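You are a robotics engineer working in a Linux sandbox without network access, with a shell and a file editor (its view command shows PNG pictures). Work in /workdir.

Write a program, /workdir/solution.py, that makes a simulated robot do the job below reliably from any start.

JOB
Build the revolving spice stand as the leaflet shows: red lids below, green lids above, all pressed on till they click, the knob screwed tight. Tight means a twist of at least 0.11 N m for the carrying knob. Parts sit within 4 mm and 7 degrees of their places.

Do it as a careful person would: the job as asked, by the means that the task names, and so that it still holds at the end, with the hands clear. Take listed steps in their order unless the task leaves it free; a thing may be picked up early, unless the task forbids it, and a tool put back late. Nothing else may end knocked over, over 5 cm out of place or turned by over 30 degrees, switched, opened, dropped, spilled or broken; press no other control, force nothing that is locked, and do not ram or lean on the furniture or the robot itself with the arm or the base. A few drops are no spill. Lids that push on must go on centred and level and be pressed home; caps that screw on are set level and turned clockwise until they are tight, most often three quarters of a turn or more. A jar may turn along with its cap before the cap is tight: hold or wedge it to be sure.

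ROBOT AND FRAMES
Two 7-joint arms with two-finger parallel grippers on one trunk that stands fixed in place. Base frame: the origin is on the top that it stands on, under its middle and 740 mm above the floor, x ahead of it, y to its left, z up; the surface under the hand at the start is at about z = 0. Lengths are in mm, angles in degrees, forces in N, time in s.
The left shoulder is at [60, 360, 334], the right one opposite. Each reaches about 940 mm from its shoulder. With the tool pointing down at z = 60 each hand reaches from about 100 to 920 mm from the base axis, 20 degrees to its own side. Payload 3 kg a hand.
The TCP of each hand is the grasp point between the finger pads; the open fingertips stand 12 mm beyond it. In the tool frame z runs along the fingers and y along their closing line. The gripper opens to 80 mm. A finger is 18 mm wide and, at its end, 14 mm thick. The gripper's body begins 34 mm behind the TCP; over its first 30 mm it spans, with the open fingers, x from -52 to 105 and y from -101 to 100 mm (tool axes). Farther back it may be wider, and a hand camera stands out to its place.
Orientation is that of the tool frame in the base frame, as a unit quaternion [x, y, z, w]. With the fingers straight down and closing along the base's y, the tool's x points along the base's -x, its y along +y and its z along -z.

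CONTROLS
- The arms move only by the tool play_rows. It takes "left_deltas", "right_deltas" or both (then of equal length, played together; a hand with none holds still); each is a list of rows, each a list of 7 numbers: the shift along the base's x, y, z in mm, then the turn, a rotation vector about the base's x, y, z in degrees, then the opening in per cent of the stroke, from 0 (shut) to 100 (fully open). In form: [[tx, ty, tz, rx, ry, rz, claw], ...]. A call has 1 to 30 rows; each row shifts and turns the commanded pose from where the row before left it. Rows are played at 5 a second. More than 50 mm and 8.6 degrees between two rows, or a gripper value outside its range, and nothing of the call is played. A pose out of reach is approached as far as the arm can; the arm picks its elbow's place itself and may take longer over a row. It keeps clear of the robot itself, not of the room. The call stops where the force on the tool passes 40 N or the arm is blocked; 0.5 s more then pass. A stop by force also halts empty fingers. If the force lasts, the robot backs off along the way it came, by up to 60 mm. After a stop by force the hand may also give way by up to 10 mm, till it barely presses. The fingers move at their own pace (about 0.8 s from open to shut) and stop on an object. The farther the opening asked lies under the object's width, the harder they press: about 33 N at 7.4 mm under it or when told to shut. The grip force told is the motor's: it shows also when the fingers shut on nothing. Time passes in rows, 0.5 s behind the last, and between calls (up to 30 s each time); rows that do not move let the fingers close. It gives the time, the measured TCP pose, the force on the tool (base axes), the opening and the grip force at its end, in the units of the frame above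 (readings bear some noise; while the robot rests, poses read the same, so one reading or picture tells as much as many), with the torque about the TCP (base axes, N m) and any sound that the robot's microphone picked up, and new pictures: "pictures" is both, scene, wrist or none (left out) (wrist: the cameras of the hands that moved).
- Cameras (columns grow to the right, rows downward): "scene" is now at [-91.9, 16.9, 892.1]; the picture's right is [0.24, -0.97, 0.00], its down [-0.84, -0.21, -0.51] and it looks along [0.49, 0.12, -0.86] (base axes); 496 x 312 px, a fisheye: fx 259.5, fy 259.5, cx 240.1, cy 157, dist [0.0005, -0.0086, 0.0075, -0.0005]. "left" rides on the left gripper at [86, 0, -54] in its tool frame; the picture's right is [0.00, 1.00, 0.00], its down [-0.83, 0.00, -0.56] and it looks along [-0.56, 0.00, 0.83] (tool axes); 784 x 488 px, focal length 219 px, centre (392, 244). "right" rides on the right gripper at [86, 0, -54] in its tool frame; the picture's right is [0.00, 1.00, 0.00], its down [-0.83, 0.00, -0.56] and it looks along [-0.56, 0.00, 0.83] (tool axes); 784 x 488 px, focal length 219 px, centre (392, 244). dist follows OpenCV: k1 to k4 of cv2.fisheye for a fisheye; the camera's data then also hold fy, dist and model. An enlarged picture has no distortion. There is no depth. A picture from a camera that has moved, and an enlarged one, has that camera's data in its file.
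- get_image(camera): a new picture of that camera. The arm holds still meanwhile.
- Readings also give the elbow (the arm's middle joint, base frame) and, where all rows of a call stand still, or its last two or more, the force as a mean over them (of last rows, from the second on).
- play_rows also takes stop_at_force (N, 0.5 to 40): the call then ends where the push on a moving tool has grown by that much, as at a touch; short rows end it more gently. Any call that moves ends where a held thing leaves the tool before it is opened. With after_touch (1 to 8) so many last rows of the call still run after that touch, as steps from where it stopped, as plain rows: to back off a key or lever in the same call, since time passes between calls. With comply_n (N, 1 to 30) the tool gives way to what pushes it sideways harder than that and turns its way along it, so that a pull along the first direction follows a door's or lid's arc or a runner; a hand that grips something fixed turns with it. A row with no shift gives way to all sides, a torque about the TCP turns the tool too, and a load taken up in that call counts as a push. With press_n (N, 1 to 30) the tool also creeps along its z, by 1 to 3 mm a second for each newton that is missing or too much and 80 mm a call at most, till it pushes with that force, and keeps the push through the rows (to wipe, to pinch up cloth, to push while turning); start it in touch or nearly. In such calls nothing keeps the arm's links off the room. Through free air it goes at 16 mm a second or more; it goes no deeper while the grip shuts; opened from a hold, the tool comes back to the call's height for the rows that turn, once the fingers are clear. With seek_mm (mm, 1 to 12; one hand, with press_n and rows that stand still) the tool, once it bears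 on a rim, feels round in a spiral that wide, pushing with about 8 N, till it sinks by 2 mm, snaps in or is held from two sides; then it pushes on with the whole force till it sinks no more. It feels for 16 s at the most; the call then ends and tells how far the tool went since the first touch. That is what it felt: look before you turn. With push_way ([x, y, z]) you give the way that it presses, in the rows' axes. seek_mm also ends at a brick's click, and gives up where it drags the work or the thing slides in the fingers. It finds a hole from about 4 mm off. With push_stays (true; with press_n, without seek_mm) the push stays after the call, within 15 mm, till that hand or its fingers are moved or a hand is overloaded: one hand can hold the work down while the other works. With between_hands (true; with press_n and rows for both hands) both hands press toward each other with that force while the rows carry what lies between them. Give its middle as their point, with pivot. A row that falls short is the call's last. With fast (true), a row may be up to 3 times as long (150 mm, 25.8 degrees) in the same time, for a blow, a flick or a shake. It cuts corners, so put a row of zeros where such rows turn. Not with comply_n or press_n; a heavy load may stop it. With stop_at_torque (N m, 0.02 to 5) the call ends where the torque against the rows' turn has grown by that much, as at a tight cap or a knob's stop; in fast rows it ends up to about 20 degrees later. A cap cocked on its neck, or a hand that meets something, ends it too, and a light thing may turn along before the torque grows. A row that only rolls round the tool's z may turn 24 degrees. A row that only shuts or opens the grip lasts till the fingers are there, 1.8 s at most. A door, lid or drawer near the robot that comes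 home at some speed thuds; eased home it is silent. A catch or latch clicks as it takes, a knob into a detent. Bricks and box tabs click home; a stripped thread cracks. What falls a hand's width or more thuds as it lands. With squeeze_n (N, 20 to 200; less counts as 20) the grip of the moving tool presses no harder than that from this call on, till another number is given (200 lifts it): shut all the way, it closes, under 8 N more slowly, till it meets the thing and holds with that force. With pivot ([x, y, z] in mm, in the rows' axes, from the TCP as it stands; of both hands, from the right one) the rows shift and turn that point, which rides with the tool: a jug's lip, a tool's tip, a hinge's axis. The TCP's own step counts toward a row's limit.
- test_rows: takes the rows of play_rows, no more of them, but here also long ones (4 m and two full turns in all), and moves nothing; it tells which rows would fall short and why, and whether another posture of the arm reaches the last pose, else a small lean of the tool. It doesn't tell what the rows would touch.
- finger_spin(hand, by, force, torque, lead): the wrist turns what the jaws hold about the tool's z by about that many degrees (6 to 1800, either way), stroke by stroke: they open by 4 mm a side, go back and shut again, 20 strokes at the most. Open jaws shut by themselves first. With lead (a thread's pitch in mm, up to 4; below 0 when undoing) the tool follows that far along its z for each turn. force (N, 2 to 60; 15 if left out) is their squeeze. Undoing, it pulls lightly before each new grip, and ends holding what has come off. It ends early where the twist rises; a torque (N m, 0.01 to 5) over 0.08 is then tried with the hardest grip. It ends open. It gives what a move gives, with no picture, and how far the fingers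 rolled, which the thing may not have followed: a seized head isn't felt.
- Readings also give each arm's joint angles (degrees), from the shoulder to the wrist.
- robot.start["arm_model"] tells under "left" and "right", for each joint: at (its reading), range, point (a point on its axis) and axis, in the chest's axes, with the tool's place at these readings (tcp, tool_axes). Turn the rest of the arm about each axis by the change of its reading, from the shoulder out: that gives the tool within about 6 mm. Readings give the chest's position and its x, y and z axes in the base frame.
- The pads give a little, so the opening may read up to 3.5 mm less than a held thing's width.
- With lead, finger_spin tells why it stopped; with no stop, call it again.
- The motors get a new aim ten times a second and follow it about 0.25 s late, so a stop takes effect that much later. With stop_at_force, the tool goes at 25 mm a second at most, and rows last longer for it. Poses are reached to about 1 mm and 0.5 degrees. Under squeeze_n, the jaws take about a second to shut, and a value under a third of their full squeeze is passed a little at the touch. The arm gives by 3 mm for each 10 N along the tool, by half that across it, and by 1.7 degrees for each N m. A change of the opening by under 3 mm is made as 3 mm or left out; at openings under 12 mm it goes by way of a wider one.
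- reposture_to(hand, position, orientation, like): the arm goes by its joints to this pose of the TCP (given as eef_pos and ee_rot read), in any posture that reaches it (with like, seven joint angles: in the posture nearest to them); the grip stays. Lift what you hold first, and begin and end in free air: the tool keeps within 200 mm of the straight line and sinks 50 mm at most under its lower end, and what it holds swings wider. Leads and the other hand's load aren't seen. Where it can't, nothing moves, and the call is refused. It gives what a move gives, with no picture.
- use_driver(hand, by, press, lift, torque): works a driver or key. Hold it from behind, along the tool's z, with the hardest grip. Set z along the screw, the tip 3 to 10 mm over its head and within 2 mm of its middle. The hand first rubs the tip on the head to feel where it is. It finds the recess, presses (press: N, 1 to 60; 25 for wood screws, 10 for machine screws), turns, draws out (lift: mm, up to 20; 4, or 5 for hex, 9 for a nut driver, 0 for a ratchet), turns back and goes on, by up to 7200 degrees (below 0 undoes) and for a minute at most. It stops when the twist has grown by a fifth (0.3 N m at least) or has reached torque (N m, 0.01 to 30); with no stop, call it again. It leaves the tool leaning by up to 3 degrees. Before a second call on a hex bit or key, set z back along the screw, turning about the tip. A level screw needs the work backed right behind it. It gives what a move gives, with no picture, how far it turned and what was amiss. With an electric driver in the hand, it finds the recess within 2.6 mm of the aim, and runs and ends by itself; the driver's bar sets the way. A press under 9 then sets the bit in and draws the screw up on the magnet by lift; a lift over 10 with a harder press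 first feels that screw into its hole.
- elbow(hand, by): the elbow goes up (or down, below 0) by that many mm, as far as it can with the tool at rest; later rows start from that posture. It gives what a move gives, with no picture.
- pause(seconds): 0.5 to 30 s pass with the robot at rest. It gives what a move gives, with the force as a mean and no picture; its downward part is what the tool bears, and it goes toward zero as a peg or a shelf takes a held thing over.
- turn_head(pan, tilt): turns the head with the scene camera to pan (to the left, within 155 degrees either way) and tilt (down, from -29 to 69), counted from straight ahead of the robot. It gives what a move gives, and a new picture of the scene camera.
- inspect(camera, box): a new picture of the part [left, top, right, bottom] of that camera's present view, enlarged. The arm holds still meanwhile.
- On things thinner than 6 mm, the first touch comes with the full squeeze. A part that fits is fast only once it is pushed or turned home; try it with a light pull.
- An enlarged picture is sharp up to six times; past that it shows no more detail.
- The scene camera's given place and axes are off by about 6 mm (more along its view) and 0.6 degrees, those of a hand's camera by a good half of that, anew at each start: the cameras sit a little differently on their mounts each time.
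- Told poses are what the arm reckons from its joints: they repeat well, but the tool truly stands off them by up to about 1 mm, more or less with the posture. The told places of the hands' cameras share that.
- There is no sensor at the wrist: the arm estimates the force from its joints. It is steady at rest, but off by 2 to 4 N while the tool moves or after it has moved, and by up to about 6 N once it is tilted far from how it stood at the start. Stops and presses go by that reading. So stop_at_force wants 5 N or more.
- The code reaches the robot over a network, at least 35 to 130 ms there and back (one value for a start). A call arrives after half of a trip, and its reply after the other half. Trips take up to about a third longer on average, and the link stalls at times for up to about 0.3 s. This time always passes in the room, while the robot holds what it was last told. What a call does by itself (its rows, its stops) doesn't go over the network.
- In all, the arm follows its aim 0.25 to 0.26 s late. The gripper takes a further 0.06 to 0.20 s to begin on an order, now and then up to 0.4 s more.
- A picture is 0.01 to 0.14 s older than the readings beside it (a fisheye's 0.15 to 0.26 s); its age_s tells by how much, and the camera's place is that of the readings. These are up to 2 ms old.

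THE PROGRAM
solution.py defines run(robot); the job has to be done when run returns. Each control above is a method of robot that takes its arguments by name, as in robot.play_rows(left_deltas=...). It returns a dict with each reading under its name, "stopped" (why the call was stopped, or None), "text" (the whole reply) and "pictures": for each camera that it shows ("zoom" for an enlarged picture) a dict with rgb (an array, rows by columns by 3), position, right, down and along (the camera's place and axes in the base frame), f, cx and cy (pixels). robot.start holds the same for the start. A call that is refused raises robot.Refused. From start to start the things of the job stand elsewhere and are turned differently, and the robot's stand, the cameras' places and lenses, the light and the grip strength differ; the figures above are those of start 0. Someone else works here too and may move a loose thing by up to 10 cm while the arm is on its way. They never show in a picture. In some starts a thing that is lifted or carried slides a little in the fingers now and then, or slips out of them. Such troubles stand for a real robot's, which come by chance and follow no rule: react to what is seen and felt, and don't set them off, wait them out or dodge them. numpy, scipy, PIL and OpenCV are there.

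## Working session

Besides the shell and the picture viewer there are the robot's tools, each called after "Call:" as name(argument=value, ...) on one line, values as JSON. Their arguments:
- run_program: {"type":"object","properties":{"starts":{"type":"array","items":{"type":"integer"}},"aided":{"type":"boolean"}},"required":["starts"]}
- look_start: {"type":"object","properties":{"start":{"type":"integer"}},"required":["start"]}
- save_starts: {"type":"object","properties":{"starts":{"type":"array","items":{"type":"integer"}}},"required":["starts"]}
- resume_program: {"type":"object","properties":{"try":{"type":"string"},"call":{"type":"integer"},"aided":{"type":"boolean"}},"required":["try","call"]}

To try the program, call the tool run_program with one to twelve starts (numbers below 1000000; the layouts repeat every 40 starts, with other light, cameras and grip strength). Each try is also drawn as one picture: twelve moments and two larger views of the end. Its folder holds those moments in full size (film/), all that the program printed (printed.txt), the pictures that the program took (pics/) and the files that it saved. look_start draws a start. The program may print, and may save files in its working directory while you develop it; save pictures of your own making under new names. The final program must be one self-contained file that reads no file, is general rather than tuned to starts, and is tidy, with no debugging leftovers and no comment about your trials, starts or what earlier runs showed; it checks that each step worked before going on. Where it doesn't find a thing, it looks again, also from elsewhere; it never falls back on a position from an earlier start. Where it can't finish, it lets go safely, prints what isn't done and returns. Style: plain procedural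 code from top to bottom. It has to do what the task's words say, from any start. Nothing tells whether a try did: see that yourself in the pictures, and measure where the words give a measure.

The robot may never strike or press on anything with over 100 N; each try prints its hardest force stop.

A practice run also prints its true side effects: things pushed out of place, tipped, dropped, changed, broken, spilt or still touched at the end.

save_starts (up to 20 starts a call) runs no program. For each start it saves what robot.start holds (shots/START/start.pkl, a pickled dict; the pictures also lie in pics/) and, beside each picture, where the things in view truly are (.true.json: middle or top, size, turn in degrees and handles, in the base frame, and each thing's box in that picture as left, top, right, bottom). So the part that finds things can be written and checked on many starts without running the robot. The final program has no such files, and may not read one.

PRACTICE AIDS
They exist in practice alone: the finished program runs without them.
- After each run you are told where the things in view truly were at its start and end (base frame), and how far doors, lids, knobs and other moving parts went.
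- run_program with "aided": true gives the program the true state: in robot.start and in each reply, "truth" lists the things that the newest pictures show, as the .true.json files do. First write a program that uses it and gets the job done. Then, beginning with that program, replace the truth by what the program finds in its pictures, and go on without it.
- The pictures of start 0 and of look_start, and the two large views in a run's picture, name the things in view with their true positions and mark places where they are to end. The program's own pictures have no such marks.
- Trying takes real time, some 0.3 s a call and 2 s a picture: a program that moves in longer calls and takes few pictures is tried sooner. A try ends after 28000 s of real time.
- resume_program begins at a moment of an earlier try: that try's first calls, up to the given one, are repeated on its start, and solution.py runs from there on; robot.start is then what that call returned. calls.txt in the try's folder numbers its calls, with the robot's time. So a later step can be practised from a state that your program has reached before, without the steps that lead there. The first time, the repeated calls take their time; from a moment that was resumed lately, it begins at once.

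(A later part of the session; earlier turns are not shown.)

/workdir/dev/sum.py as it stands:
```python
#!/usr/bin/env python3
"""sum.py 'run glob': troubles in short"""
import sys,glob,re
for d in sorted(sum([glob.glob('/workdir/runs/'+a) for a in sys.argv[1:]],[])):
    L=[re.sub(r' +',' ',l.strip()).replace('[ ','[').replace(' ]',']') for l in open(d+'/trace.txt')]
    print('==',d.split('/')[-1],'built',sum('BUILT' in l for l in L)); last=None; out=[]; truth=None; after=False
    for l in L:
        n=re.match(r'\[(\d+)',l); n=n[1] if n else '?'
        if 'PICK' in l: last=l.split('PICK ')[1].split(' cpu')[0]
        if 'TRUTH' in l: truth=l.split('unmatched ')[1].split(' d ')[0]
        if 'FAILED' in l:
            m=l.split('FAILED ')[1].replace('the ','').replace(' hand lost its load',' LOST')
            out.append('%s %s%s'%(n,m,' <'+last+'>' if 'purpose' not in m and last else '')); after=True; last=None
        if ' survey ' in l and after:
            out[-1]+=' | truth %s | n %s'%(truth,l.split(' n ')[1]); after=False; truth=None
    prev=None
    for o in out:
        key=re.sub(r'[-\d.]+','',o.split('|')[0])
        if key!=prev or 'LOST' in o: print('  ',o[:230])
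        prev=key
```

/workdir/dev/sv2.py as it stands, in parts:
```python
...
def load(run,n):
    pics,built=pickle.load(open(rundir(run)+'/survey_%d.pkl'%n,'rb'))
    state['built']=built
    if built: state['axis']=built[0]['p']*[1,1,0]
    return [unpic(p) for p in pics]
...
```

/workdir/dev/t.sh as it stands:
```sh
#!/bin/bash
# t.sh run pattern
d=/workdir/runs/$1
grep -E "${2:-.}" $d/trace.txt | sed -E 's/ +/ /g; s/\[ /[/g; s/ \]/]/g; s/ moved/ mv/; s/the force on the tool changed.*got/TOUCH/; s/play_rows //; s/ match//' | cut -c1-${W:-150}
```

Call:
run_program(starts=[2,4,5,6,10,13,14,15,16,17,18,19], aided=true)

```text
start 2: the program ran to its end; ended at 1041 s after 727 calls; force stops 0; side effects: none; picture: runs/038_start2/film.png
truly, at the start (base frame, mm): spice stand foot middle [359.0, 66.0, 81.0], turned -9.0 degrees; jar carousel middle [483.0, 268.0, 15.0], turned -89.0 degrees; spice jar middle [222.0, 469.0, 34.0], turned -95.0 degrees; spice jar middle [348.0, 210.0, 34.0], turned 175.0 degrees; spice jar middle [306.0, 346.0, 34.0], turned 166.0 degrees; spice jar middle [497.0, 461.0, 34.0], turned -19.0 degrees; jar carousel middle [659.0, -108.0, 15.0], turned -109.0 degrees; spice jar middle [493.0, -170.0, 34.0], turned -64.0 degrees; spice jar middle [333.0, -414.0, 34.0], turned 71.0 degrees; spice jar middle [516.0, -342.0, 34.0], turned 128.0 degrees; spice jar middle [450.0, -436.0, 34.0], turned 79.0 degrees; spacer tube middle [553.0, 401.0, 35.0], turned -120.0 degrees; jar lid middle [544.0, 42.0, 9.0], turned -7.0 degrees; jar lid middle [100.0, 37.0, 9.0], turned 68.0 degrees; jar lid middle [126.0, 199.0, 9.0], turned -4.0 degrees; jar lid middle [292.0, -188.0, 9.0], turned -68.0 degrees
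truly, at the end (base frame, mm): spice stand foot middle [359.0, 67.0, 81.0], turned -11.0 degrees; jar carousel middle [360.0, 68.0, 135.0], turned -70.0 degrees; spice jar middle [337.0, 18.0, 158.0], turned 88.0 degrees; spice jar middle [311.0, 90.0, 158.0], turned -121.0 degrees; spice jar middle [408.0, 45.0, 158.0], turned 170.0 degrees; spice jar middle [332.0, 21.0, 58.0], turned -78.0 degrees; jar carousel middle [359.0, 67.0, 35.0], turned -74.0 degrees; spice jar middle [312.0, 93.0, 58.0], turned 42.0 degrees; spice jar middle [405.0, 41.0, 58.0], turned -63.0 degrees; spice jar middle [384.0, 114.0, 58.0], turned 173.0 degrees; spice jar middle [382.0, 116.0, 158.0], turned 142.0 degrees; jar lid middle [384.0, 114.0, 91.0], turned 25.0 degrees; jar lid middle [332.0, 21.0, 91.0], turned 142.0 degrees; jar lid middle [405.0, 41.0, 91.0], turned -5.0 degrees; jar lid middle [312.0, 93.0, 91.0], turned -141.0 degrees; jar lid middle [382.0, 116.0, 191.0], turned 148.0 degrees
The stand is built and its knob is tight.

start 4: the program ran to its end; ended at 1138 s after 776 calls; force stops 0; side effects: none; picture: runs/038_start4/film.png
truly, at the start (base frame, mm): spice stand foot middle [379.0, 87.0, 81.0], turned -86.0 degrees; jar carousel middle [501.0, 283.0, 15.0], turned -98.0 degrees; spice jar middle [298.0, 545.0, 34.0], turned -145.0 degrees; spice jar middle [277.0, 218.0, 34.0], turned 156.0 degrees; spice jar middle [441.0, 435.0, 34.0], turned 180.0 degrees; spice jar middle [539.0, 569.0, 34.0], turned 141.0 degrees; jar carousel middle [545.0, -112.0, 15.0], turned -78.0 degrees; spice jar middle [563.0, 33.0, 34.0], turned 24.0 degrees; spice jar middle [371.0, -365.0, 34.0], turned -79.0 degrees; spice jar middle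 [499.0, -336.0, 34.0], turned 106.0 degrees; spice jar middle [222.0, -390.0, 34.0], turned 44.0 degrees; spacer tube middle [213.0, 53.0, 35.0], turned -74.0 degrees; jar lid middle [202.0, -25.0, 9.0], turned -40.0 degrees; jar lid middle [144.0, 80.0, 9.0], turned 85.0 degrees; jar lid middle [538.0, 473.0, 9.0], turned 153.0 degrees; jar lid middle [529.0, -264.0, 9.0], turned 111.0 degrees
truly, at the end (base frame, mm): spice stand foot middle [379.0, 87.0, 81.0], turned -86.0 degrees; jar carousel middle [378.0, 87.0, 135.0], turned -75.0 degrees; spice jar middle [350.0, 41.0, 158.0], turned 80.0 degrees; spice jar middle [333.0, 114.0, 58.0], turned -144.0 degrees; spice jar middle [331.0, 114.0, 158.0], turned 178.0 degrees; spice jar middle [405.0, 133.0, 158.0], turned 66.0 degrees; jar carousel middle [379.0, 87.0, 35.0], turned -76.0 degrees; spice jar middle [425.0, 59.0, 58.0], turned 42.0 degrees; spice jar middle [351.0, 41.0, 58.0], turned 175.0 degrees; spice jar middle [423.0, 59.0, 158.0], turned 13.0 degrees; jar lid middle [351.0, 41.0, 91.0], turned 38.0 degrees; jar lid middle [425.0, 59.0, 91.0], turned 156.0 degrees; jar lid middle [350.0, 41.0, 191.0], turned -21.0 degrees; jar lid middle [423.0, 59.0, 191.0], turned 163.0 degrees; jar lid middle [331.0, 114.0, 191.0], turned 116.0 degrees; jar lid middle [405.0, 133.0, 191.0], turned 23.0 degrees
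Looking again: the left hand lost its load.
The stand is built and its knob is tight.

start 5: the program ran to its end; ended at 1093 s after 699 calls; force stops 0; side effects: none; picture: runs/038_start5/film.png
truly, at the start (base frame, mm): spice stand foot middle [334.0, -131.0, 81.0], turned -77.0 degrees; jar carousel middle [423.0, 55.0, 15.0], turned -93.0 degrees; spice jar middle [288.0, -7.0, 34.0], turned -112.0 degrees; spice jar middle [264.0, 167.0, 34.0], turned 118.0 degrees; spice jar middle [429.0, 291.0, 34.0], turned -64.0 degrees; spice jar middle [226.0, 394.0, 34.0], turned 118.0 degrees; jar carousel middle [613.0, -219.0, 15.0], turned -96.0 degrees; spice jar middle [652.0, -382.0, 34.0], turned -122.0 degrees; spice jar middle [262.0, -298.0, 34.0], turned 56.0 degrees; spice jar middle [361.0, -387.0, 34.0], turned 96.0 degrees; spacer tube middle [205.0, -166.0, 35.0], turned 65.0 degrees; jar lid middle [473.0, -175.0, 9.0], turned -157.0 degrees; jar lid middle [460.0, -495.0, 9.0], turned 124.0 degrees; jar lid middle [165.0, 243.0, 9.0], turned 172.0 degrees; jar lid middle [348.0, -462.0, 9.0], turned 134.0 degrees; jar lid middle [93.0, -208.0, 9.0], turned 68.0 degrees
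truly, at the end (base frame, mm): spice stand foot middle [334.0, -131.0, 81.0], turned -78.0 degrees; jar carousel middle [334.0, -132.0, 135.0], turned -100.0 degrees; spice jar middle [364.0, -177.0, 58.0], turned -97.0 degrees; spice jar middle [378.0, -102.0, 158.0], turned 61.0 degrees; spice jar middle [306.0, -85.0, 58.0], turned 134.0 degrees; spice jar middle [365.0, -175.0, 158.0], turned 78.0 degrees; jar carousel middle [334.0, -131.0, 35.0], turned 167.0 degrees; spice jar middle [380.0, -103.0, 58.0], turned -106.0 degrees; spice jar middle [304.0, -88.0, 158.0], turned 150.0 degrees; spice jar middle [289.0, -159.0, 58.0], turned 111.0 degrees; spice jar middle [291.0, -162.0, 158.0], turned -137.0 degrees; spacer tube middle [334.0, -132.0, 85.0], turned 101.0 degrees; jar lid middle [364.0, -177.0, 91.0], turned -148.0 degrees; jar lid middle [289.0, -159.0, 91.0], turned -53.0 degrees; jar lid middle [306.0, -85.0, 91.0], turned -134.0 degrees; jar lid middle [365.0, -175.0, 191.0], turned 118.0 degrees
The stand is built and its knob is tight.

start 6: the program ran to its end; ended at 1126 s after 787 calls; force stops 0; side effects: none; picture: runs/038_start6/film.png
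truly, at the start (base frame, mm): spice stand foot middle [409.0, -221.0, 81.0], turned -98.0 degrees; jar carousel middle [477.0, 94.0, 15.0], turned -94.0 degrees; spice jar middle [217.0, 284.0, 34.0], turned -163.0 degrees; spice jar middle [519.0, 388.0, 34.0], turned -18.0 degrees; spice jar middle [328.0, 130.0, 34.0], turned 40.0 degrees; spice jar middle [493.0, -79.0, 34.0], turned -11.0 degrees; jar carousel middle [666.0, -238.0, 15.0], turned -81.0 degrees; spice jar middle [419.0, -347.0, 34.0], turned 70.0 degrees; spice jar middle [317.0, -387.0, 34.0], turned -5.0 degrees; spice jar middle [315.0, -580.0, 34.0], turned 62.0 degrees; spice jar middle [414.0, -543.0, 34.0], turned 163.0 degrees; spacer tube middle [252.0, -334.0, 35.0], turned -118.0 degrees; jar lid middle [307.0, 36.0, 9.0], turned -4.0 degrees; jar lid middle [146.0, -43.0, 9.0], turned -164.0 degrees; jar lid middle [412.0, 368.0, 9.0], turned -54.0 degrees; jar lid middle [269.0, -228.0, 9.0], turned 136.0 degrees
truly, at the end (base frame, mm): spice stand foot middle [409.0, -220.0, 81.0], turned -101.0 degrees; jar carousel middle [408.0, -220.0, 135.0], turned -73.0 degrees; spice jar middle [382.0, -268.0, 158.0], turned 93.0 degrees; spice jar middle [362.0, -194.0, 58.0], turned -154.0 degrees; spice jar middle [381.0, -266.0, 58.0], turned 41.0 degrees; spice jar middle [435.0, -174.0, 58.0], turned 110.0 degrees; jar carousel middle [408.0, -220.0, 35.0], turned 15.0 degrees; spice jar middle [456.0, -244.0, 158.0], turned 101.0 degrees; spice jar middle [361.0, -195.0, 158.0], turned 145.0 degrees; spice jar middle [433.0, -172.0, 158.0], turned 138.0 degrees; spice jar middle [455.0, -248.0, 58.0], turned 177.0 degrees; spacer tube middle [409.0, -221.0, 85.0], turned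 150.0 degrees; jar lid middle [435.0, -174.0, 91.0], turned -18.0 degrees; jar lid middle [455.0, -248.0, 91.0], turned -180.0 degrees; jar lid middle [362.0, -194.0, 91.0], turned 171.0 degrees; jar lid middle [381.0, -266.0, 91.0], turned 14.0 degrees
Looking again: the carousel is not where it was.
The stand is built and its knob is tight.

start 10: the program ran to its end; ended at 1109 s after 768 calls; force stops 0; side effects: none; picture: runs/038_start10/film.png
truly, at the start (base frame, mm): spice stand foot middle [376.0, -143.0, 81.0], turned -169.0 degrees; jar carousel middle [411.0, 58.0, 15.0], turned -88.0 degrees; spice jar middle [285.0, 188.0, 34.0], turned -156.0 degrees; spice jar middle [337.0, 312.0, 34.0], turned 74.0 degrees; spice jar middle [549.0, 271.0, 34.0], turned -72.0 degrees; spice jar middle [359.0, 207.0, 34.0], turned -56.0 degrees; jar carousel middle [657.0, -234.0, 15.0], turned -6.0 degrees; spice jar middle [509.0, -488.0, 34.0], turned 151.0 degrees; spice jar middle [351.0, -476.0, 34.0], turned 38.0 degrees; spice jar middle [542.0, -395.0, 34.0], turned -106.0 degrees; spice jar middle [511.0, -591.0, 34.0], turned 180.0 degrees; spacer tube middle [188.0, -193.0, 35.0], turned 147.0 degrees; jar lid middle [213.0, 304.0, 9.0], turned 174.0 degrees; jar lid middle [275.0, -4.0, 9.0], turned -132.0 degrees; jar lid middle [157.0, -128.0, 9.0], turned -104.0 degrees; jar lid middle [354.0, -562.0, 9.0], turned 143.0 degrees
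truly, at the end (base frame, mm): spice stand foot middle [375.0, -143.0, 81.0], turned -169.0 degrees; jar carousel middle [376.0, -143.0, 35.0], turned -105.0 degrees; spice jar middle [347.0, -97.0, 158.0], turned -157.0 degrees; spice jar middle [329.0, -170.0, 158.0], turned 17.0 degrees; spice jar middle [403.0, -189.0, 58.0], turned -134.0 degrees; spice jar middle [330.0, -169.0, 58.0], turned 155.0 degrees; jar carousel middle [375.0, -142.0, 135.0], turned -13.0 degrees; spice jar middle [350.0, -96.0, 58.0], turned -106.0 degrees; spice jar middle [403.0, -188.0, 158.0], turned -7.0 degrees; spice jar middle [422.0, -116.0, 58.0], turned -93.0 degrees; spice jar middle [421.0, -113.0, 158.0], turned -133.0 degrees; spacer tube middle [376.0, -143.0, 85.0], turned 163.0 degrees; jar lid middle [350.0, -96.0, 91.0], turned -112.0 degrees; jar lid middle [403.0, -189.0, 91.0], turned -118.0 degrees; jar lid middle [330.0, -169.0, 91.0], turned 76.0 degrees; jar lid middle [422.0, -116.0, 91.0], turned -113.0 degrees
Looking again: the carousel is not where it was.
The stand is built and its knob is tight.

start 13: the program ran to its end; ended at 1048 s after 733 calls; force stops 0; side effects: none; picture: runs/038_start13/film.png
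truly, at the start (base frame, mm): spice stand foot middle [443.0, -240.0, 81.0], turned 85.0 degrees; jar carousel middle [457.0, -13.0, 15.0], turned -86.0 degrees; spice jar middle [410.0, 129.0, 34.0], turned -9.0 degrees; spice jar middle [530.0, 123.0, 34.0], turned 14.0 degrees; spice jar middle [339.0, 202.0, 34.0], turned -131.0 degrees; spice jar middle [389.0, 277.0, 34.0], turned -109.0 degrees; jar carousel middle [504.0, -414.0, 15.0], turned -89.0 degrees; spice jar middle [441.0, -563.0, 34.0], turned 77.0 degrees; spice jar middle [321.0, -568.0, 34.0], turned 119.0 degrees; spice jar middle [695.0, -447.0, 34.0], turned -18.0 degrees; spice jar middle [305.0, -465.0, 34.0], turned 105.0 degrees; spacer tube middle [146.0, -138.0, 35.0], turned 148.0 degrees; jar lid middle [304.0, -330.0, 9.0], turned 48.0 degrees; jar lid middle [571.0, -270.0, 9.0], turned 70.0 degrees; jar lid middle [153.0, 136.0, 9.0], turned -108.0 degrees; jar lid middle [202.0, -347.0, 9.0], turned 115.0 degrees
truly, at the end (base frame, mm): spice stand foot middle [443.0, -240.0, 81.0], turned 79.0 degrees; jar carousel middle [442.0, -240.0, 35.0], turned 17.0 degrees; spice jar middle [417.0, -287.0, 58.0], turned -21.0 degrees; spice jar middle [394.0, -215.0, 58.0], turned -135.0 degrees; spice jar middle [490.0, -265.0, 58.0], turned -71.0 degrees; spice jar middle [491.0, -263.0, 158.0], turned 150.0 degrees; jar carousel middle [443.0, -240.0, 135.0], turned -72.0 degrees; spice jar middle [467.0, -191.0, 158.0], turned 123.0 degrees; spice jar middle [395.0, -215.0, 158.0], turned 152.0 degrees; spice jar middle [468.0, -192.0, 58.0], turned 43.0 degrees; spice jar middle [419.0, -287.0, 158.0], turned 18.0 degrees; spacer tube middle [443.0, -241.0, 85.0], turned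 42.0 degrees; jar lid middle [468.0, -192.0, 91.0], turned 82.0 degrees; jar lid middle [394.0, -215.0, 91.0], turned -44.0 degrees; jar lid middle [490.0, -265.0, 91.0], turned -79.0 degrees; jar lid middle [395.0, -215.0, 191.0], turned 156.0 degrees
The stand is built and its knob is tight.

start 14: the program ran to its end; ended at 1280 s after 921 calls; force stops 1, the hardest at 51 N; side effects: none; picture: runs/038_start14/film.png
truly, at the start (base frame, mm): spice stand foot middle [468.0, 85.0, 81.0], turned -88.0 degrees; jar carousel middle [477.0, 259.0, 15.0], turned -88.0 degrees; spice jar middle [116.0, 154.0, 34.0], turned -173.0 degrees; spice jar middle [261.0, 294.0, 34.0], turned -1.0 degrees; spice jar middle [393.0, 514.0, 34.0], turned -48.0 degrees; jar carousel middle [532.0, -116.0, 15.0], turned -62.0 degrees; spice jar middle [643.0, -302.0, 34.0], turned -1.0 degrees; spice jar middle [557.0, -323.0, 34.0], turned 180.0 degrees; spice jar middle [373.0, -212.0, 34.0], turned 63.0 degrees; spice jar middle [242.0, -279.0, 34.0], turned -93.0 degrees; spacer tube middle [293.0, -164.0, 35.0], turned -134.0 degrees; jar lid middle [337.0, 297.0, 9.0], turned 15.0 degrees; jar lid middle [205.0, 198.0, 9.0], turned 95.0 degrees; jar lid middle [226.0, 77.0, 9.0], turned -128.0 degrees; jar lid middle [169.0, -245.0, 9.0], turned 52.0 degrees; jar lid middle [254.0, -39.0, 9.0], turned 67.0 degrees
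truly, at the end (base frame, mm): spice stand foot middle [468.0, 84.0, 81.0], turned -88.0 degrees; jar carousel middle [468.0, 85.0, 135.0], turned -53.0 degrees; spice jar middle [415.0, 93.0, 158.0], turned -2.0 degrees; spice jar middle [460.0, 32.0, 58.0], turned -39.0 degrees; spice jar middle [522.0, 78.0, 158.0], turned -70.0 degrees; spice jar middle [461.0, 32.0, 158.0], turned -125.0 degrees; jar carousel middle [468.0, 85.0, 35.0], turned -53.0 degrees; spice jar middle [521.0, 78.0, 58.0], turned 167.0 degrees; spice jar middle [414.0, 93.0, 58.0], turned -23.0 degrees; spice jar middle [476.0, 138.0, 158.0], turned -43.0 degrees; jar lid middle [414.0, 93.0, 91.0], turned -47.0 degrees; jar lid middle [460.0, 32.0, 91.0], turned -46.0 degrees; jar lid middle [522.0, 78.0, 191.0], turned 87.0 degrees; jar lid middle [461.0, 32.0, 191.0], turned 80.0 degrees; jar lid middle [476.0, 138.0, 191.0], turned 129.0 degrees; jar lid middle [415.0, 93.0, 191.0], turned 31.0 degrees
Looking again: the right hand stopped short: None.
Planning anew: the left hand finds no way to the red lid.
Looking again: the jar is not seen in its place.
The stand is built and its knob is tight.

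start 15: the program ran to its end; ended at 998 s after 673 calls; force stops 0; side effects: none; picture: runs/038_start15/film.png
truly, at the start (base frame, mm): spice stand foot middle [377.0, -126.0, 81.0], turned -75.0 degrees; jar carousel middle [486.0, 84.0, 15.0], turned -91.0 degrees; spice jar middle [294.0, 128.0, 34.0], turned 172.0 degrees; spice jar middle [371.0, 221.0, 34.0], turned 90.0 degrees; spice jar middle [369.0, 436.0, 34.0], turned 123.0 degrees; spice jar middle [523.0, 217.0, 34.0], turned 171.0 degrees; jar carousel middle [545.0, -360.0, 15.0], turned 97.0 degrees; spice jar middle [221.0, -260.0, 34.0], turned -14.0 degrees; spice jar middle [400.0, -432.0, 34.0], turned 159.0 degrees; spice jar middle [214.0, -342.0, 34.0], turned 11.0 degrees; spice jar middle [546.0, -532.0, 34.0], turned 92.0 degrees; spacer tube middle [202.0, -18.0, 35.0], turned 124.0 degrees; jar lid middle [127.0, 113.0, 9.0], turned 125.0 degrees; jar lid middle [547.0, -74.0, 9.0], turned 130.0 degrees; jar lid middle [236.0, 290.0, 9.0], turned 53.0 degrees; jar lid middle [191.0, -147.0, 9.0], turned -176.0 degrees
truly, at the end (base frame, mm): spice stand foot middle [378.0, -126.0, 81.0], turned -76.0 degrees; jar carousel middle [378.0, -127.0, 35.0], turned 167.0 degrees; spice jar middle [424.0, -99.0, 58.0], turned 129.0 degrees; spice jar middle [421.0, -95.0, 158.0], turned 48.0 degrees; spice jar middle [332.0, -155.0, 158.0], turned 7.0 degrees; spice jar middle [332.0, -154.0, 58.0], turned 98.0 degrees; jar carousel middle [377.0, -126.0, 135.0], turned 169.0 degrees; spice jar middle [350.0, -82.0, 58.0], turned 17.0 degrees; spice jar middle [348.0, -80.0, 158.0], turned -107.0 degrees; spice jar middle [406.0, -171.0, 158.0],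 turned -31.0 degrees; spice jar middle [406.0, -172.0, 58.0], turned 31.0 degrees; spacer tube middle [378.0, -126.0, 85.0], turned 143.0 degrees; jar lid middle [350.0, -82.0, 91.0], turned -115.0 degrees; jar lid middle [406.0, -172.0, 91.0], turned -94.0 degrees; jar lid middle [424.0, -99.0, 91.0], turned 143.0 degrees; jar lid middle [332.0, -154.0, 91.0], turned -174.0 degrees
The stand is built and its knob is tight.

start 16: the program ran to its end; ended at 1294 s after 1339 calls; force stops 0; side effects: none; picture: runs/038_start16/film.png
truly, at the start (base frame, mm): spice stand foot middle [385.0, -7.0, 81.0], turned -93.0 degrees; jar carousel middle [485.0, 260.0, 15.0], turned -90.0 degrees; spice jar middle [444.0, 424.0, 34.0], turned -151.0 degrees; spice jar middle [320.0, 521.0, 34.0], turned 95.0 degrees; spice jar middle [374.0, 429.0, 34.0], turned 177.0 degrees; spice jar middle [210.0, 426.0, 34.0], turned -146.0 degrees; jar carousel middle [638.0, -112.0, 15.0], turned 2.0 degrees; spice jar middle [495.0, -172.0, 34.0], turned 21.0 degrees; spice jar middle [452.0, -420.0, 34.0], turned 56.0 degrees; spice jar middle [366.0, -179.0, 34.0], turned 65.0 degrees; spice jar middle [309.0, -429.0, 34.0], turned -40.0 degrees; spacer tube middle [487.0, 126.0, 35.0], turned 12.0 degrees; jar lid middle [157.0, 128.0, 9.0], turned 109.0 degrees; jar lid middle [292.0, -285.0, 9.0], turned 136.0 degrees; jar lid middle [351.0, 235.0, 9.0], turned 128.0 degrees; jar lid middle [273.0, 169.0, 9.0], turned 89.0 degrees
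truly, at the end (base frame, mm): spice stand foot middle [385.0, -7.0, 81.0], turned -93.0 degrees; jar carousel middle [384.0, -7.0, 135.0], turned 32.0 degrees; spice jar middle [373.0, -60.0, 58.0], turned 76.0 degrees; spice jar middle [332.0, 4.0, 158.0], turned -83.0 degrees; spice jar middle [436.0, -19.0, 158.0], turned 113.0 degrees; spice jar middle [372.0, -60.0, 158.0], turned -177.0 degrees; jar carousel middle [385.0, -7.0, 35.0], turned 33.0 degrees; spice jar middle [437.0, -20.0, 58.0], turned 97.0 degrees; spice jar middle [333.0, 4.0, 58.0], turned 6.0 degrees; spice jar middle [395.0, 45.0, 158.0], turned -82.0 degrees; jar lid middle [373.0, -60.0, 91.0], turned -5.0 degrees; jar lid middle [332.0, 4.0, 191.0], turned -110.0 degrees; jar lid middle [372.0, -60.0, 191.0], turned -57.0 degrees; jar lid middle [395.0, 45.0, 191.0], turned 119.0 degrees; jar lid middle [436.0, -19.0, 191.0], turned -29.0 degrees; carrying knob middle [385.0, -7.0, 189.0], turned 80.0 degrees
Looking again: the left hand lost its load.
Looking again: the green lid has moved.
Planning anew: the right hand finds no way to the green lid.
Planning anew: the right hand finds no way to the green lid.
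Planning anew: the right hand finds no way to the green lid.
Planning anew: the left hand finds no way to the green lid.
The stand is built and its knob is tight.

start 17: the program ran to its end; ended at 1115 s after 765 calls; force stops 0; side effects: none; picture: runs/038_start17/film.png
truly, at the start (base frame, mm): spice stand foot middle [402.0, -14.0, 81.0], turned -96.0 degrees; jar carousel middle [485.0, 160.0, 15.0], turned -90.0 degrees; spice jar middle [266.0, 25.0, 34.0], turned 80.0 degrees; spice jar middle [396.0, 301.0, 34.0], turned 8.0 degrees; spice jar middle [496.0, 307.0, 34.0], turned 4.0 degrees; spice jar middle [229.0, 305.0, 34.0], turned 132.0 degrees; jar carousel middle [624.0, -204.0, 15.0], turned -171.0 degrees; spice jar middle [427.0, -419.0, 34.0], turned -58.0 degrees; spice jar middle [230.0, -265.0, 34.0], turned -19.0 degrees; spice jar middle [277.0, -458.0, 34.0], turned -24.0 degrees; spice jar middle [398.0, -513.0, 34.0], turned -62.0 degrees; spacer tube middle [473.0, -206.0, 35.0], turned -17.0 degrees; jar lid middle [173.0, -17.0, 9.0], turned -138.0 degrees; jar lid middle [530.0, -37.0, 9.0], turned -35.0 degrees; jar lid middle [328.0, 473.0, 9.0], turned -128.0 degrees; jar lid middle [578.0, -404.0, 9.0], turned 40.0 degrees
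truly, at the end (base frame, mm): spice stand foot middle [402.0, -15.0, 81.0], turned -97.0 degrees; jar carousel middle [403.0, -15.0, 135.0], turned -115.0 degrees; spice jar middle [453.0, 3.0, 58.0], turned 25.0 degrees; spice jar middle [385.0, 37.0, 58.0], turned 10.0 degrees; spice jar middle [351.0, -31.0, 58.0], turned -82.0 degrees; spice jar middle [384.0, 35.0, 158.0], turned -133.0 degrees; jar carousel middle [402.0, -14.0, 35.0], turned -117.0 degrees; spice jar middle [421.0, -65.0, 158.0], turned -8.0 degrees; spice jar middle [453.0, 5.0, 158.0], turned -28.0 degrees; spice jar middle [353.0, -32.0, 158.0], turned -169.0 degrees; spice jar middle [419.0, -65.0, 58.0], turned -92.0 degrees; spacer tube middle [403.0, -14.0, 85.0], turned 1.0 degrees; jar lid middle [385.0, 37.0, 91.0], turned -119.0 degrees; jar lid middle [351.0, -31.0, 91.0], turned -123.0 degrees; jar lid middle [419.0, -65.0, 91.0], turned 113.0 degrees; jar lid middle [453.0, 3.0, 91.0], turned -2.0 degrees
Looking again: the jar is not where it was.
The stand is built and its knob is tight.

start 18: the program ran to its end; ended at 2092 s after 1848 calls; force stops 1, the hardest at 41 N; side effects: none; picture: runs/038_start18/film.png
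truly, at the start (base frame, mm): spice stand foot middle [375.0, -123.0, 81.0], turned -83.0 degrees; jar carousel middle [488.0, 70.0, 15.0], turned -95.0 degrees; spice jar middle [354.0, 85.0, 34.0], turned -172.0 degrees; spice jar middle [166.0, 212.0, 34.0], turned 84.0 degrees; spice jar middle [491.0, 327.0, 34.0], turned 158.0 degrees; spice jar middle [349.0, 338.0, 34.0], turned -82.0 degrees; jar carousel middle [592.0, -306.0, 15.0], turned -3.0 degrees; spice jar middle [353.0, -417.0, 34.0], turned 143.0 degrees; spice jar middle [321.0, -613.0, 34.0], turned -171.0 degrees; spice jar middle [535.0, -522.0, 34.0], turned 132.0 degrees; spice jar middle [434.0, -466.0, 34.0], turned -170.0 degrees; spacer tube middle [462.0, -230.0, 35.0], turned -89.0 degrees; jar lid middle [233.0, -91.0, 9.0], turned -23.0 degrees; jar lid middle [523.0, -77.0, 9.0], turned -81.0 degrees; jar lid middle [433.0, 251.0, 9.0], turned -122.0 degrees; jar lid middle [424.0, -559.0, 9.0], turned -76.0 degrees
truly, at the end (base frame, mm): spice stand foot middle [375.0, -123.0, 81.0], turned -83.0 degrees; jar carousel middle [376.0, -122.0, 35.0], turned 171.0 degrees; spice jar middle [344.0, -79.0, 58.0], turned -33.0 degrees; spice jar middle [339.0, -162.0, 158.0], turned 38.0 degrees; spice jar middle [427.0, -152.0, 155.0], turned 174.0 degrees; spice jar middle [407.0, -166.0, 58.0], turned 144.0 degrees; jar carousel middle [375.0, -122.0, 135.0], turned 3.0 degrees; spice jar middle [332.0, -154.0, 58.0], turned -152.0 degrees; spice jar middle [334.0, -86.0, 158.0], turned -32.0 degrees; spice jar middle [419.0, -91.0, 58.0], turned -178.0 degrees; spice jar middle [410.0, -81.0, 158.0], turned -119.0 degrees; jar lid middle [407.0, -166.0, 91.0], turned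 -64.0 degrees; jar lid middle [344.0, -79.0, 91.0], turned 105.0 degrees; jar lid middle [410.0, -81.0, 191.0], turned 71.0 degrees; jar lid middle [335.0, -86.0, 191.0], turned 119.0 degrees; jar lid middle [339.0, -162.0, 191.0], turned -176.0 degrees
Looking again: the left hand lost its load.
Looking again: the left hand lost its load.
Looking again: the jar is not where it was.
Looking again: the right hand lost its load.
Looking again: the left hand stopped short: None.
Looking again: the right hand stopped short: None.
Looking again: the green lid has slid in the fingers.
Looking again: the left hand stopped short: None.
Looking again: the left hand stopped short: None.
Looking again: the left hand stopped short: None.
Looking again: the left hand stopped short: None.
Looking again: the left hand stopped short: None.
Looking again: the left hand stopped short: None.
Looking again: the left hand stopped short: None.
Not done: green lid, knob.

start 19: the program ran to its end; ended at 1527 s after 1051 calls; force stops 0; side effects: none; picture: runs/038_start19/film.png
truly, at the start (base frame, mm): spice stand foot middle [353.0, 73.0, 81.0], turned -96.0 degrees; jar carousel middle [484.0, 291.0, 15.0], turned -124.0 degrees; spice jar middle [313.0, 233.0, 34.0], turned 83.0 degrees; spice jar middle [331.0, 422.0, 34.0], turned -176.0 degrees; spice jar middle [454.0, 503.0, 34.0], turned -89.0 degrees; spice jar middle [530.0, 478.0, 34.0], turned 45.0 degrees; jar carousel middle [567.0, -119.0, 15.0], turned 106.0 degrees; spice jar middle [122.0, -118.0, 34.0], turned 102.0 degrees; spice jar middle [385.0, -210.0, 34.0], turned 128.0 degrees; spice jar middle [329.0, -104.0, 34.0], turned -60.0 degrees; spice jar middle [550.0, -335.0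, 34.0], turned -60.0 degrees; spacer tube middle [119.0, 49.0, 35.0], turned -74.0 degrees; jar lid middle [218.0, 118.0, 9.0], turned 169.0 degrees; jar lid middle [501.0, 113.0, 9.0], turned 175.0 degrees; jar lid middle [449.0, -398.0, 9.0], turned 61.0 degrees; jar lid middle [285.0, -316.0, 9.0], turned -67.0 degrees
truly, at the end (base frame, mm): spice stand foot middle [353.0, 73.0, 81.0], turned -97.0 degrees; jar carousel middle [353.0, 73.0, 135.0], turned -142.0 degrees; spice jar middle [406.0, 65.0, 58.0], turned -20.0 degrees; spice jar middle [301.0, 80.0, 58.0], turned 100.0 degrees; spice jar middle [359.0, 126.0, 158.0], turned -140.0 degrees; spice jar middle [346.0, 21.0, 158.0], turned -20.0 degrees; jar carousel middle [354.0, 73.0, 35.0], turned 36.0 degrees; spice jar middle [301.0, 79.0, 158.0], turned -11.0 degrees; spice jar middle [406.0, 67.0, 158.0], turned -166.0 degrees; spice jar middle [345.0, 19.0, 58.0], turned 17.0 degrees; jar lid middle [345.0, 19.0, 91.0], turned 142.0 degrees; jar lid middle [406.0, 67.0, 191.0], turned -30.0 degrees; jar lid middle [346.0, 21.0, 191.0], turned 14.0 degrees; jar lid middle [359.0, 126.0, 191.0], turned -94.0 degrees; jar lid middle [301.0, 79.0, 191.0], turned 163.0 degrees; carrying knob middle [353.0, 73.0, 189.0], turned 84.0 degrees
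Looking again: the jar is not where it was.
Planning anew: the left hand finds no way to the spacer.
Looking again: the left hand lost its load.
Looking again: the right hand lost its load.
Planning anew: the right hand finds no way to the green lid.
The stand is built and its knob is tight.
```

```bash
cd /workdir; python3 dev/sum.py '038_*'
```

```text
== 038_start10 built 20
   410 carousel is not where it was <carousel right [657.09 -234.64 0.21] tilt 0> | truth jar carousel [586. -202. 15.] tilt 0 | n 21 kno 364 -368L 0.61
== 038_start13 built 20
== 038_start14 built 20
   293 right hand stopped short: None <red lid right [204.41 195.33 -0.2] tilt 0> | truth None | n 20 kno 346 95L 0.45
   481 left hand finds no way to red lid <red lid left [169.09 -244.1 -0.24] tilt 15>
   626 jar is not seen in its place <jar left [241.77 -278.07 0.11] tilt 0> | truth jar lid [390. -94. 9.] tilt 0 | n 21 kno 346 95L 0.45; jar 474 146I 0.67
== 038_start15 built 20
== 038_start16 built 20
   461 left LOST <jar left [374.37 429.01 0.17] tilt 0> | truth spice jar [443. 453. 22.] tilt 90 | n 21 kno 224 -139 0.42; jar 411 442L 0.88
   729 green lid has moved <green lid right [220.65 352.07 -0.25] tilt 30> | truth spice jar [463. 172. 34.] tilt 0 | n 21 kno 226 -140 0.61
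   805 right hand finds no way to green lid <green lid right [175.09 296.67 -0.15] tilt 30>
   1258 left hand finds no way to green lid <green lid left [175.09 296.67 -0.15] tilt 46>
== 038_start17 built 20
   225 jar is not where it was <jar left [495.09 305.43 0.16] tilt 0> | truth spice jar [466. 381. 34.] tilt 0 | n 21 kno 128 64L 0.62
== 038_start18 built 18
   198 left LOST <jar left [491.39 326.97 0.24] tilt 0> | truth spice jar [488. 319. 34.] tilt 0 | n 21 kno 74 -197L 0.42
   322 left LOST <jar left [488.6 319.6 0.21] tilt 0> | truth spice jar [395. 90. 22.] tilt 90 | n 21 kno 74 -197L 0.45; jar 386 123L 0.96
   453 jar is not where it was <jar right [535.53 -521.65 0.15] tilt 0> | truth spice jar [580. -604. 34.] tilt 0 | n 21 kno 74 -198L 0.58; jar 388 123L 0.97
   926 right LOST <green lid right [247.34 185.54 -0.28] tilt 0> | truth spice jar [548. -215. 34.] tilt 0 | n 21 kno 74 -198L 0.58
   1057 left hand stopped short: None <green lid left [278.67 -429.51 -0.25] tilt -15> | truth None | n 20 kno 74 -198L 0.56
   1132 right hand stopped short: None | truth None | n 20 kno 74 -198L 0.58
   1241 green lid has slid in fingers <green lid left [140.7 9.29 -0.12] tilt 30> | truth spice jar [423. -159. 154.] tilt 74 | n 21 kno 74 -197L 0.49
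   1327 left hand stopped short: None <green lid left [390.54 75.07 -0.09] tilt 0> | truth None | n 21 kno 74 -198L 0.51
   1836 left hand stopped short: None <green lid left [392.12 76.31 -0.23] tilt 0>
== 038_start19 built 20
   206 jar is not where it was <jar right [313.61 233.42 0.19] tilt 0> | truth spice jar [369. 305. 34.] tilt 0 | n 21 kno 166 -260L 0.41
   495 left hand finds no way to spacer <spacer left [119.39 47.29 0.18] tilt 0>
   588 left LOST <jar left [530.42 475.72 0.12] tilt 0> | truth spice jar [566. 399. 22.] tilt 90 | n 21 kno 166 -260L 0.58; jar 551 365L 0.76
   861 right LOST <green lid right [231.82 419.8 -0.45] tilt 30> | truth spice jar [391. -117. 34.] tilt 0 | n 21 gre 387 322I 0.84; kno 166 -260L 0.41
   915 right hand finds no way to green lid <green lid right [387.03 322.35 18.26] tilt 0>
== 038_start2 built 20
== 038_start4 built 20
   500 left LOST <jar left [296.97 545.28 0.17] tilt 15> | truth spice jar [300. 546. 34.] tilt 0 | n 21 kno 396 -159L 0.44
== 038_start5 built 20
== 038_start6 built 20
   183 carousel is not where it was <carousel right [668.66 -237.06 -0.03] tilt 0> | truth jar carousel [720. -169. 15.] tilt 0 | n 21 kno 268 -92 0.51
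```

```bash
cd /workdir; W=260 dev/t.sh 038_start18 . | grep -v " fit " | awk -F'[[ ]' '$2>=1035 && $2<=1140' | head -50
```

```text
[1042 t=1238] left {'stop_at_force': 9} p [277.0, -430.3, 15.8] F [0.7, 3.0, 3.9] T [-0.28, 0.01, 0.3] open 61.9 | 
[1053 t=1247] left {'stop_at_force': 6} p [331.5, -154.8, 197.9] F [1.8, 1.3, 5.8] T [-0.02, 0.03, 0.0] open 44.5 | stopped in row 5 (left hand): TOUCH
[1053 t=1247] LOWER green lid by 29 (6,) rel [-43.93 -31.22 181.43] True lag 0.0
[1054 t=1248] left {'stop_at_force': 12} p [331.1, -155.3, 197.4] F [2.0, 1.4, 5.8] T [-0.2, -0.01, 0.02] open 44.5 | stopped in row 3 (left hand): TOUCH
[1054 t=1248] LOWER green lid by 13 (12,) rel [-44.23 -31.76 180.93] True lag 0.0
[1055 t=1250] left {'stop_at_force': 20} p [330.9, -156.7, 194.8] F [-1.6, -0.4, 24.2] T [-0.03, -0.05, 0.19] open 44.5 | heard: snap
[1055 t=1250] LOWER green lid by 13 (20,) rel [-44.4 -33.28 178.33] False lag 0.0
[1057 t=1253] FAILED the left hand stopped short: None
[1057 t=1253] SAVED failed_1057
[1117 t=1308] survey 10 walls [819. -801. 610.] axis [374.92 -123.46] n 20 kno 74 -198L 0.56
[1124 t=1318] right {'stop_at_force': 9} p [333.5, -153.3, 195.6] F [-0.6, -1.2, 0.8] T [0.06, -0.09, 0.02] open 61.6 | 
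[1126 t=1320] right {'stop_at_force': 6} p [333.7, -153.1, 194.5] F [-1.5, -1.9, 1.5] T [0.15, -0.17, 0.06] open 44.5 | stopped in row 2 (right hand): TOUCH
[1126 t=1320] LOWER green lid by 13 (6,) rel [-42.52 -30.78 180.33] True lag 0.0
[1127 t=1321] right {'stop_at_force': 12} p [333.7, -153.0, 194.2] F [-1.5, -1.5, 0.9] T [0.04, -0.01, 0.03] open 44.5 | stopped in row 3 (right hand): TOUCH
[1127 t=1321] LOWER green lid by 12 (12,) rel [-42.52 -30.68 180.03] True lag 0.0
[1128 t=1322] right {'stop_at_force': 20} p [333.7, -153.1, 193.9] F [-1.9, -0.1, 1.5] T [-0.07, -0.04, 0.05] open 44.5 | stopped in row 3 (right hand): TOUCH
[1128 t=1322] LOWER green lid by 12 (20,) rel [-42.5 -30.8 179.73] True lag 0.0
[1129 t=1324] right {'stop_at_force': 27} p [333.0, -152.9, 192.9] F [-1.8, -0.1, 0.6] T [0.04, -0.12, -0.01] open 44.8 | stopped in row 3 (right hand): TOUCH
[1129 t=1324] LOWER green lid by 12 (27,) rel [-43.22 -30.58 178.73] True lag 0.0
[1130 t=1325] right {'stop_at_force': 33} p [333.7, -153.1, 192.0] F [-9.1, -5.4, 26.2] T [-0.05, -0.08, 0.09] open 44.8 | 
[1130 t=1325] LOWER green lid by 11 (33,) rel [-42.46 -30.75 177.83] False lag 0.0
[1132 t=1328] FAILED the right hand stopped short: None
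[1132 t=1328] SAVED failed_1132
```

```bash
cd /workdir; W=260 dev/t.sh 038_start14 . | awk -F'[[ ]' '$2>=280 && $2<=300' | head -20; grep -n -i "force" runs/038_start14/calls.txt | grep -v stop_at | head; grep -E "^ *(29[0-4]) " runs/038_start14/calls.txt | cut -c1-250
```

```text
[285 t=353] fit 100 carousel 0.87 p [468.17 85.43 20.07] mv [0.2 -0. 0.07] turn [-0.06 -0.03 0.11]
[286 t=353] fit 101 jar 0.83 p [521.06 75.07 24.2] mv [-0.2 -0.52 0.] turn [-0.06 0.07 0.03]
[287 t=353] fit 102 red lid 0.98 p [522.36 76.41 141.56] mv [-0.23 1.45 0.63] turn [0.22 -0.2 0.01]
[287 t=353] fit 103 red lid 0.98 p [522.38 76.42 141.54] mv [-0.25 1.45 0.64] turn [0.22 -0.25 0.02]
[287 t=353] fit 104 red lid 0.99 p [522.39 76.42 141.54] mv [-0.26 1.44 0.65] turn [0.21 -0.25 0.02]
[289 t=357] right {'stop_at_force': 6} p [521.1, 74.0, 96.1] F [0.5, 1.8, 1.7] T [-0.16, -0.03, 0.08] open 44.4 | stopped in row 5 (right hand): TOUCH
[289 t=357] LOWER red lid by 29 (6,) rel [52.99 -10.25 82.07] True lag 0.0
[290 t=358] right {'stop_at_force': 12} p [523.1, 74.0, 94.8] F [0.8, 1.4, 4.7] T [-0.13, -0.06, 0.14] open 44.4 | stopped in row 3 (right hand): TOUCH
[290 t=358] LOWER red lid by 14 (12,) rel [54.99 -10.25 80.77] True lag 0.0
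[291 t=360] right {'stop_at_force': 20} p [524.3, 75.0, 92.9] F [0.3, -2.6, 21.3] T [-0.04, -0.16, 0.17] open 44.4 | heard: snap
[291 t=360] LOWER red lid by 13 (20,) rel [56.24 -9.19 78.87] False lag 0.0
[293 t=363] FAILED the right hand stopped short: None
[293 t=363] SAVED failed_293
290 358.4 s play_rows
291 359.6 s play_rows
292 361.5 s play_rows
293 362.8 s play_rows
294 363.7 s play_rows
```

```bash
cd /workdir; python3 - <<'P'
import pickle,numpy as np
for f in ['038_start14/failed_293','038_start18/failed_1057','038_start18/failed_1132','038_start18/failed_1327']:
    k,n=pickle.load(open('runs/%s.pkl'%f,'rb'))
    print(f,{a:b for a,b in k['_now'].items() if 'pos' in a or 'ft_force' in a})
P
ls runs/038_start14 | grep -v -E "^fit|^s[0-9]" | tr '\n' ' '; cat runs/038_start14/printed.txt | head; grep -h -i -E "passe[sd]|40 N|overload" runs/038_start14/trace.txt runs/038_start18/trace.txt | cut -c1-400
```

```text
038_start14/failed_293 {'left_eef_pos': [471.8, 360.0, 783.4], 'left_ft_force': [0.4, -0.5, 0.7], 'right_eef_pos': [521.4, 73.9, 141.3], 'right_ft_force': [0.7, -0.3, -0.6]}
038_start18/failed_1057 {'left_eef_pos': [331.5, -153.8, 243.2], 'left_ft_force': [1.8, 2.7, 3.5], 'right_eef_pos': [472.6, -359.9, 783.4], 'right_ft_force': [-0.5, 0.2, -0.4]}
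038_start18/failed_1132 {'left_eef_pos': [471.8, 360.0, 783.3], 'left_ft_force': [1.4, 0.9, 4.3], 'right_eef_pos': [333.2, -153.5, 242.3], 'right_ft_force': [-1.1, 0.2, -1.6]}
038_start18/failed_1327 {'left_eef_pos': [409.5, -163.6, 244.3], 'left_ft_force': [1.6, 1.7, 1.7], 'right_eef_pos': [472.5, -360.0, 783.8], 'right_ft_force': [-0.4, -0.3, -0.8]}
calls.txt failed_293.pkl failed_481.pkl failed_626.pkl film film.png pics printed.txt solution.py survey_1.pkl survey_2.pkl survey_3.pkl trace.txt Looking again: the right hand stopped short: None.
Planning anew: the left hand finds no way to the red lid.
Looking again: the jar is not seen in its place.
The stand is built and its knob is tight.
[411 t=498] play_rows left {'stop_at_force': 33} p [525.9, 74.8, 92.0] F [-1.7, -0.5, 7.8] T [0.03, 0.01, -0.1] open 44.4 | stops so far: 1, the hardest at 51 N / stopped in row 3 (left hand): the force on the tool passed its limit at 51 N (the readings are from after the stop); the commanded pose is now the measured one
[1213 t=1412] play_rows left {'stop_at_force': 33} p [331.9, -159.3, 191.9] F [-1.3, 2.9, 9.4] T [-0.45, -0.19, 0.2] open 44.5 | stops so far: 1, the hardest at 41 N / stopped in row 3 (left hand): the force on the tool passed its limit at 41 N (the readings are from after the stop); the commanded pose is now the measured one
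```

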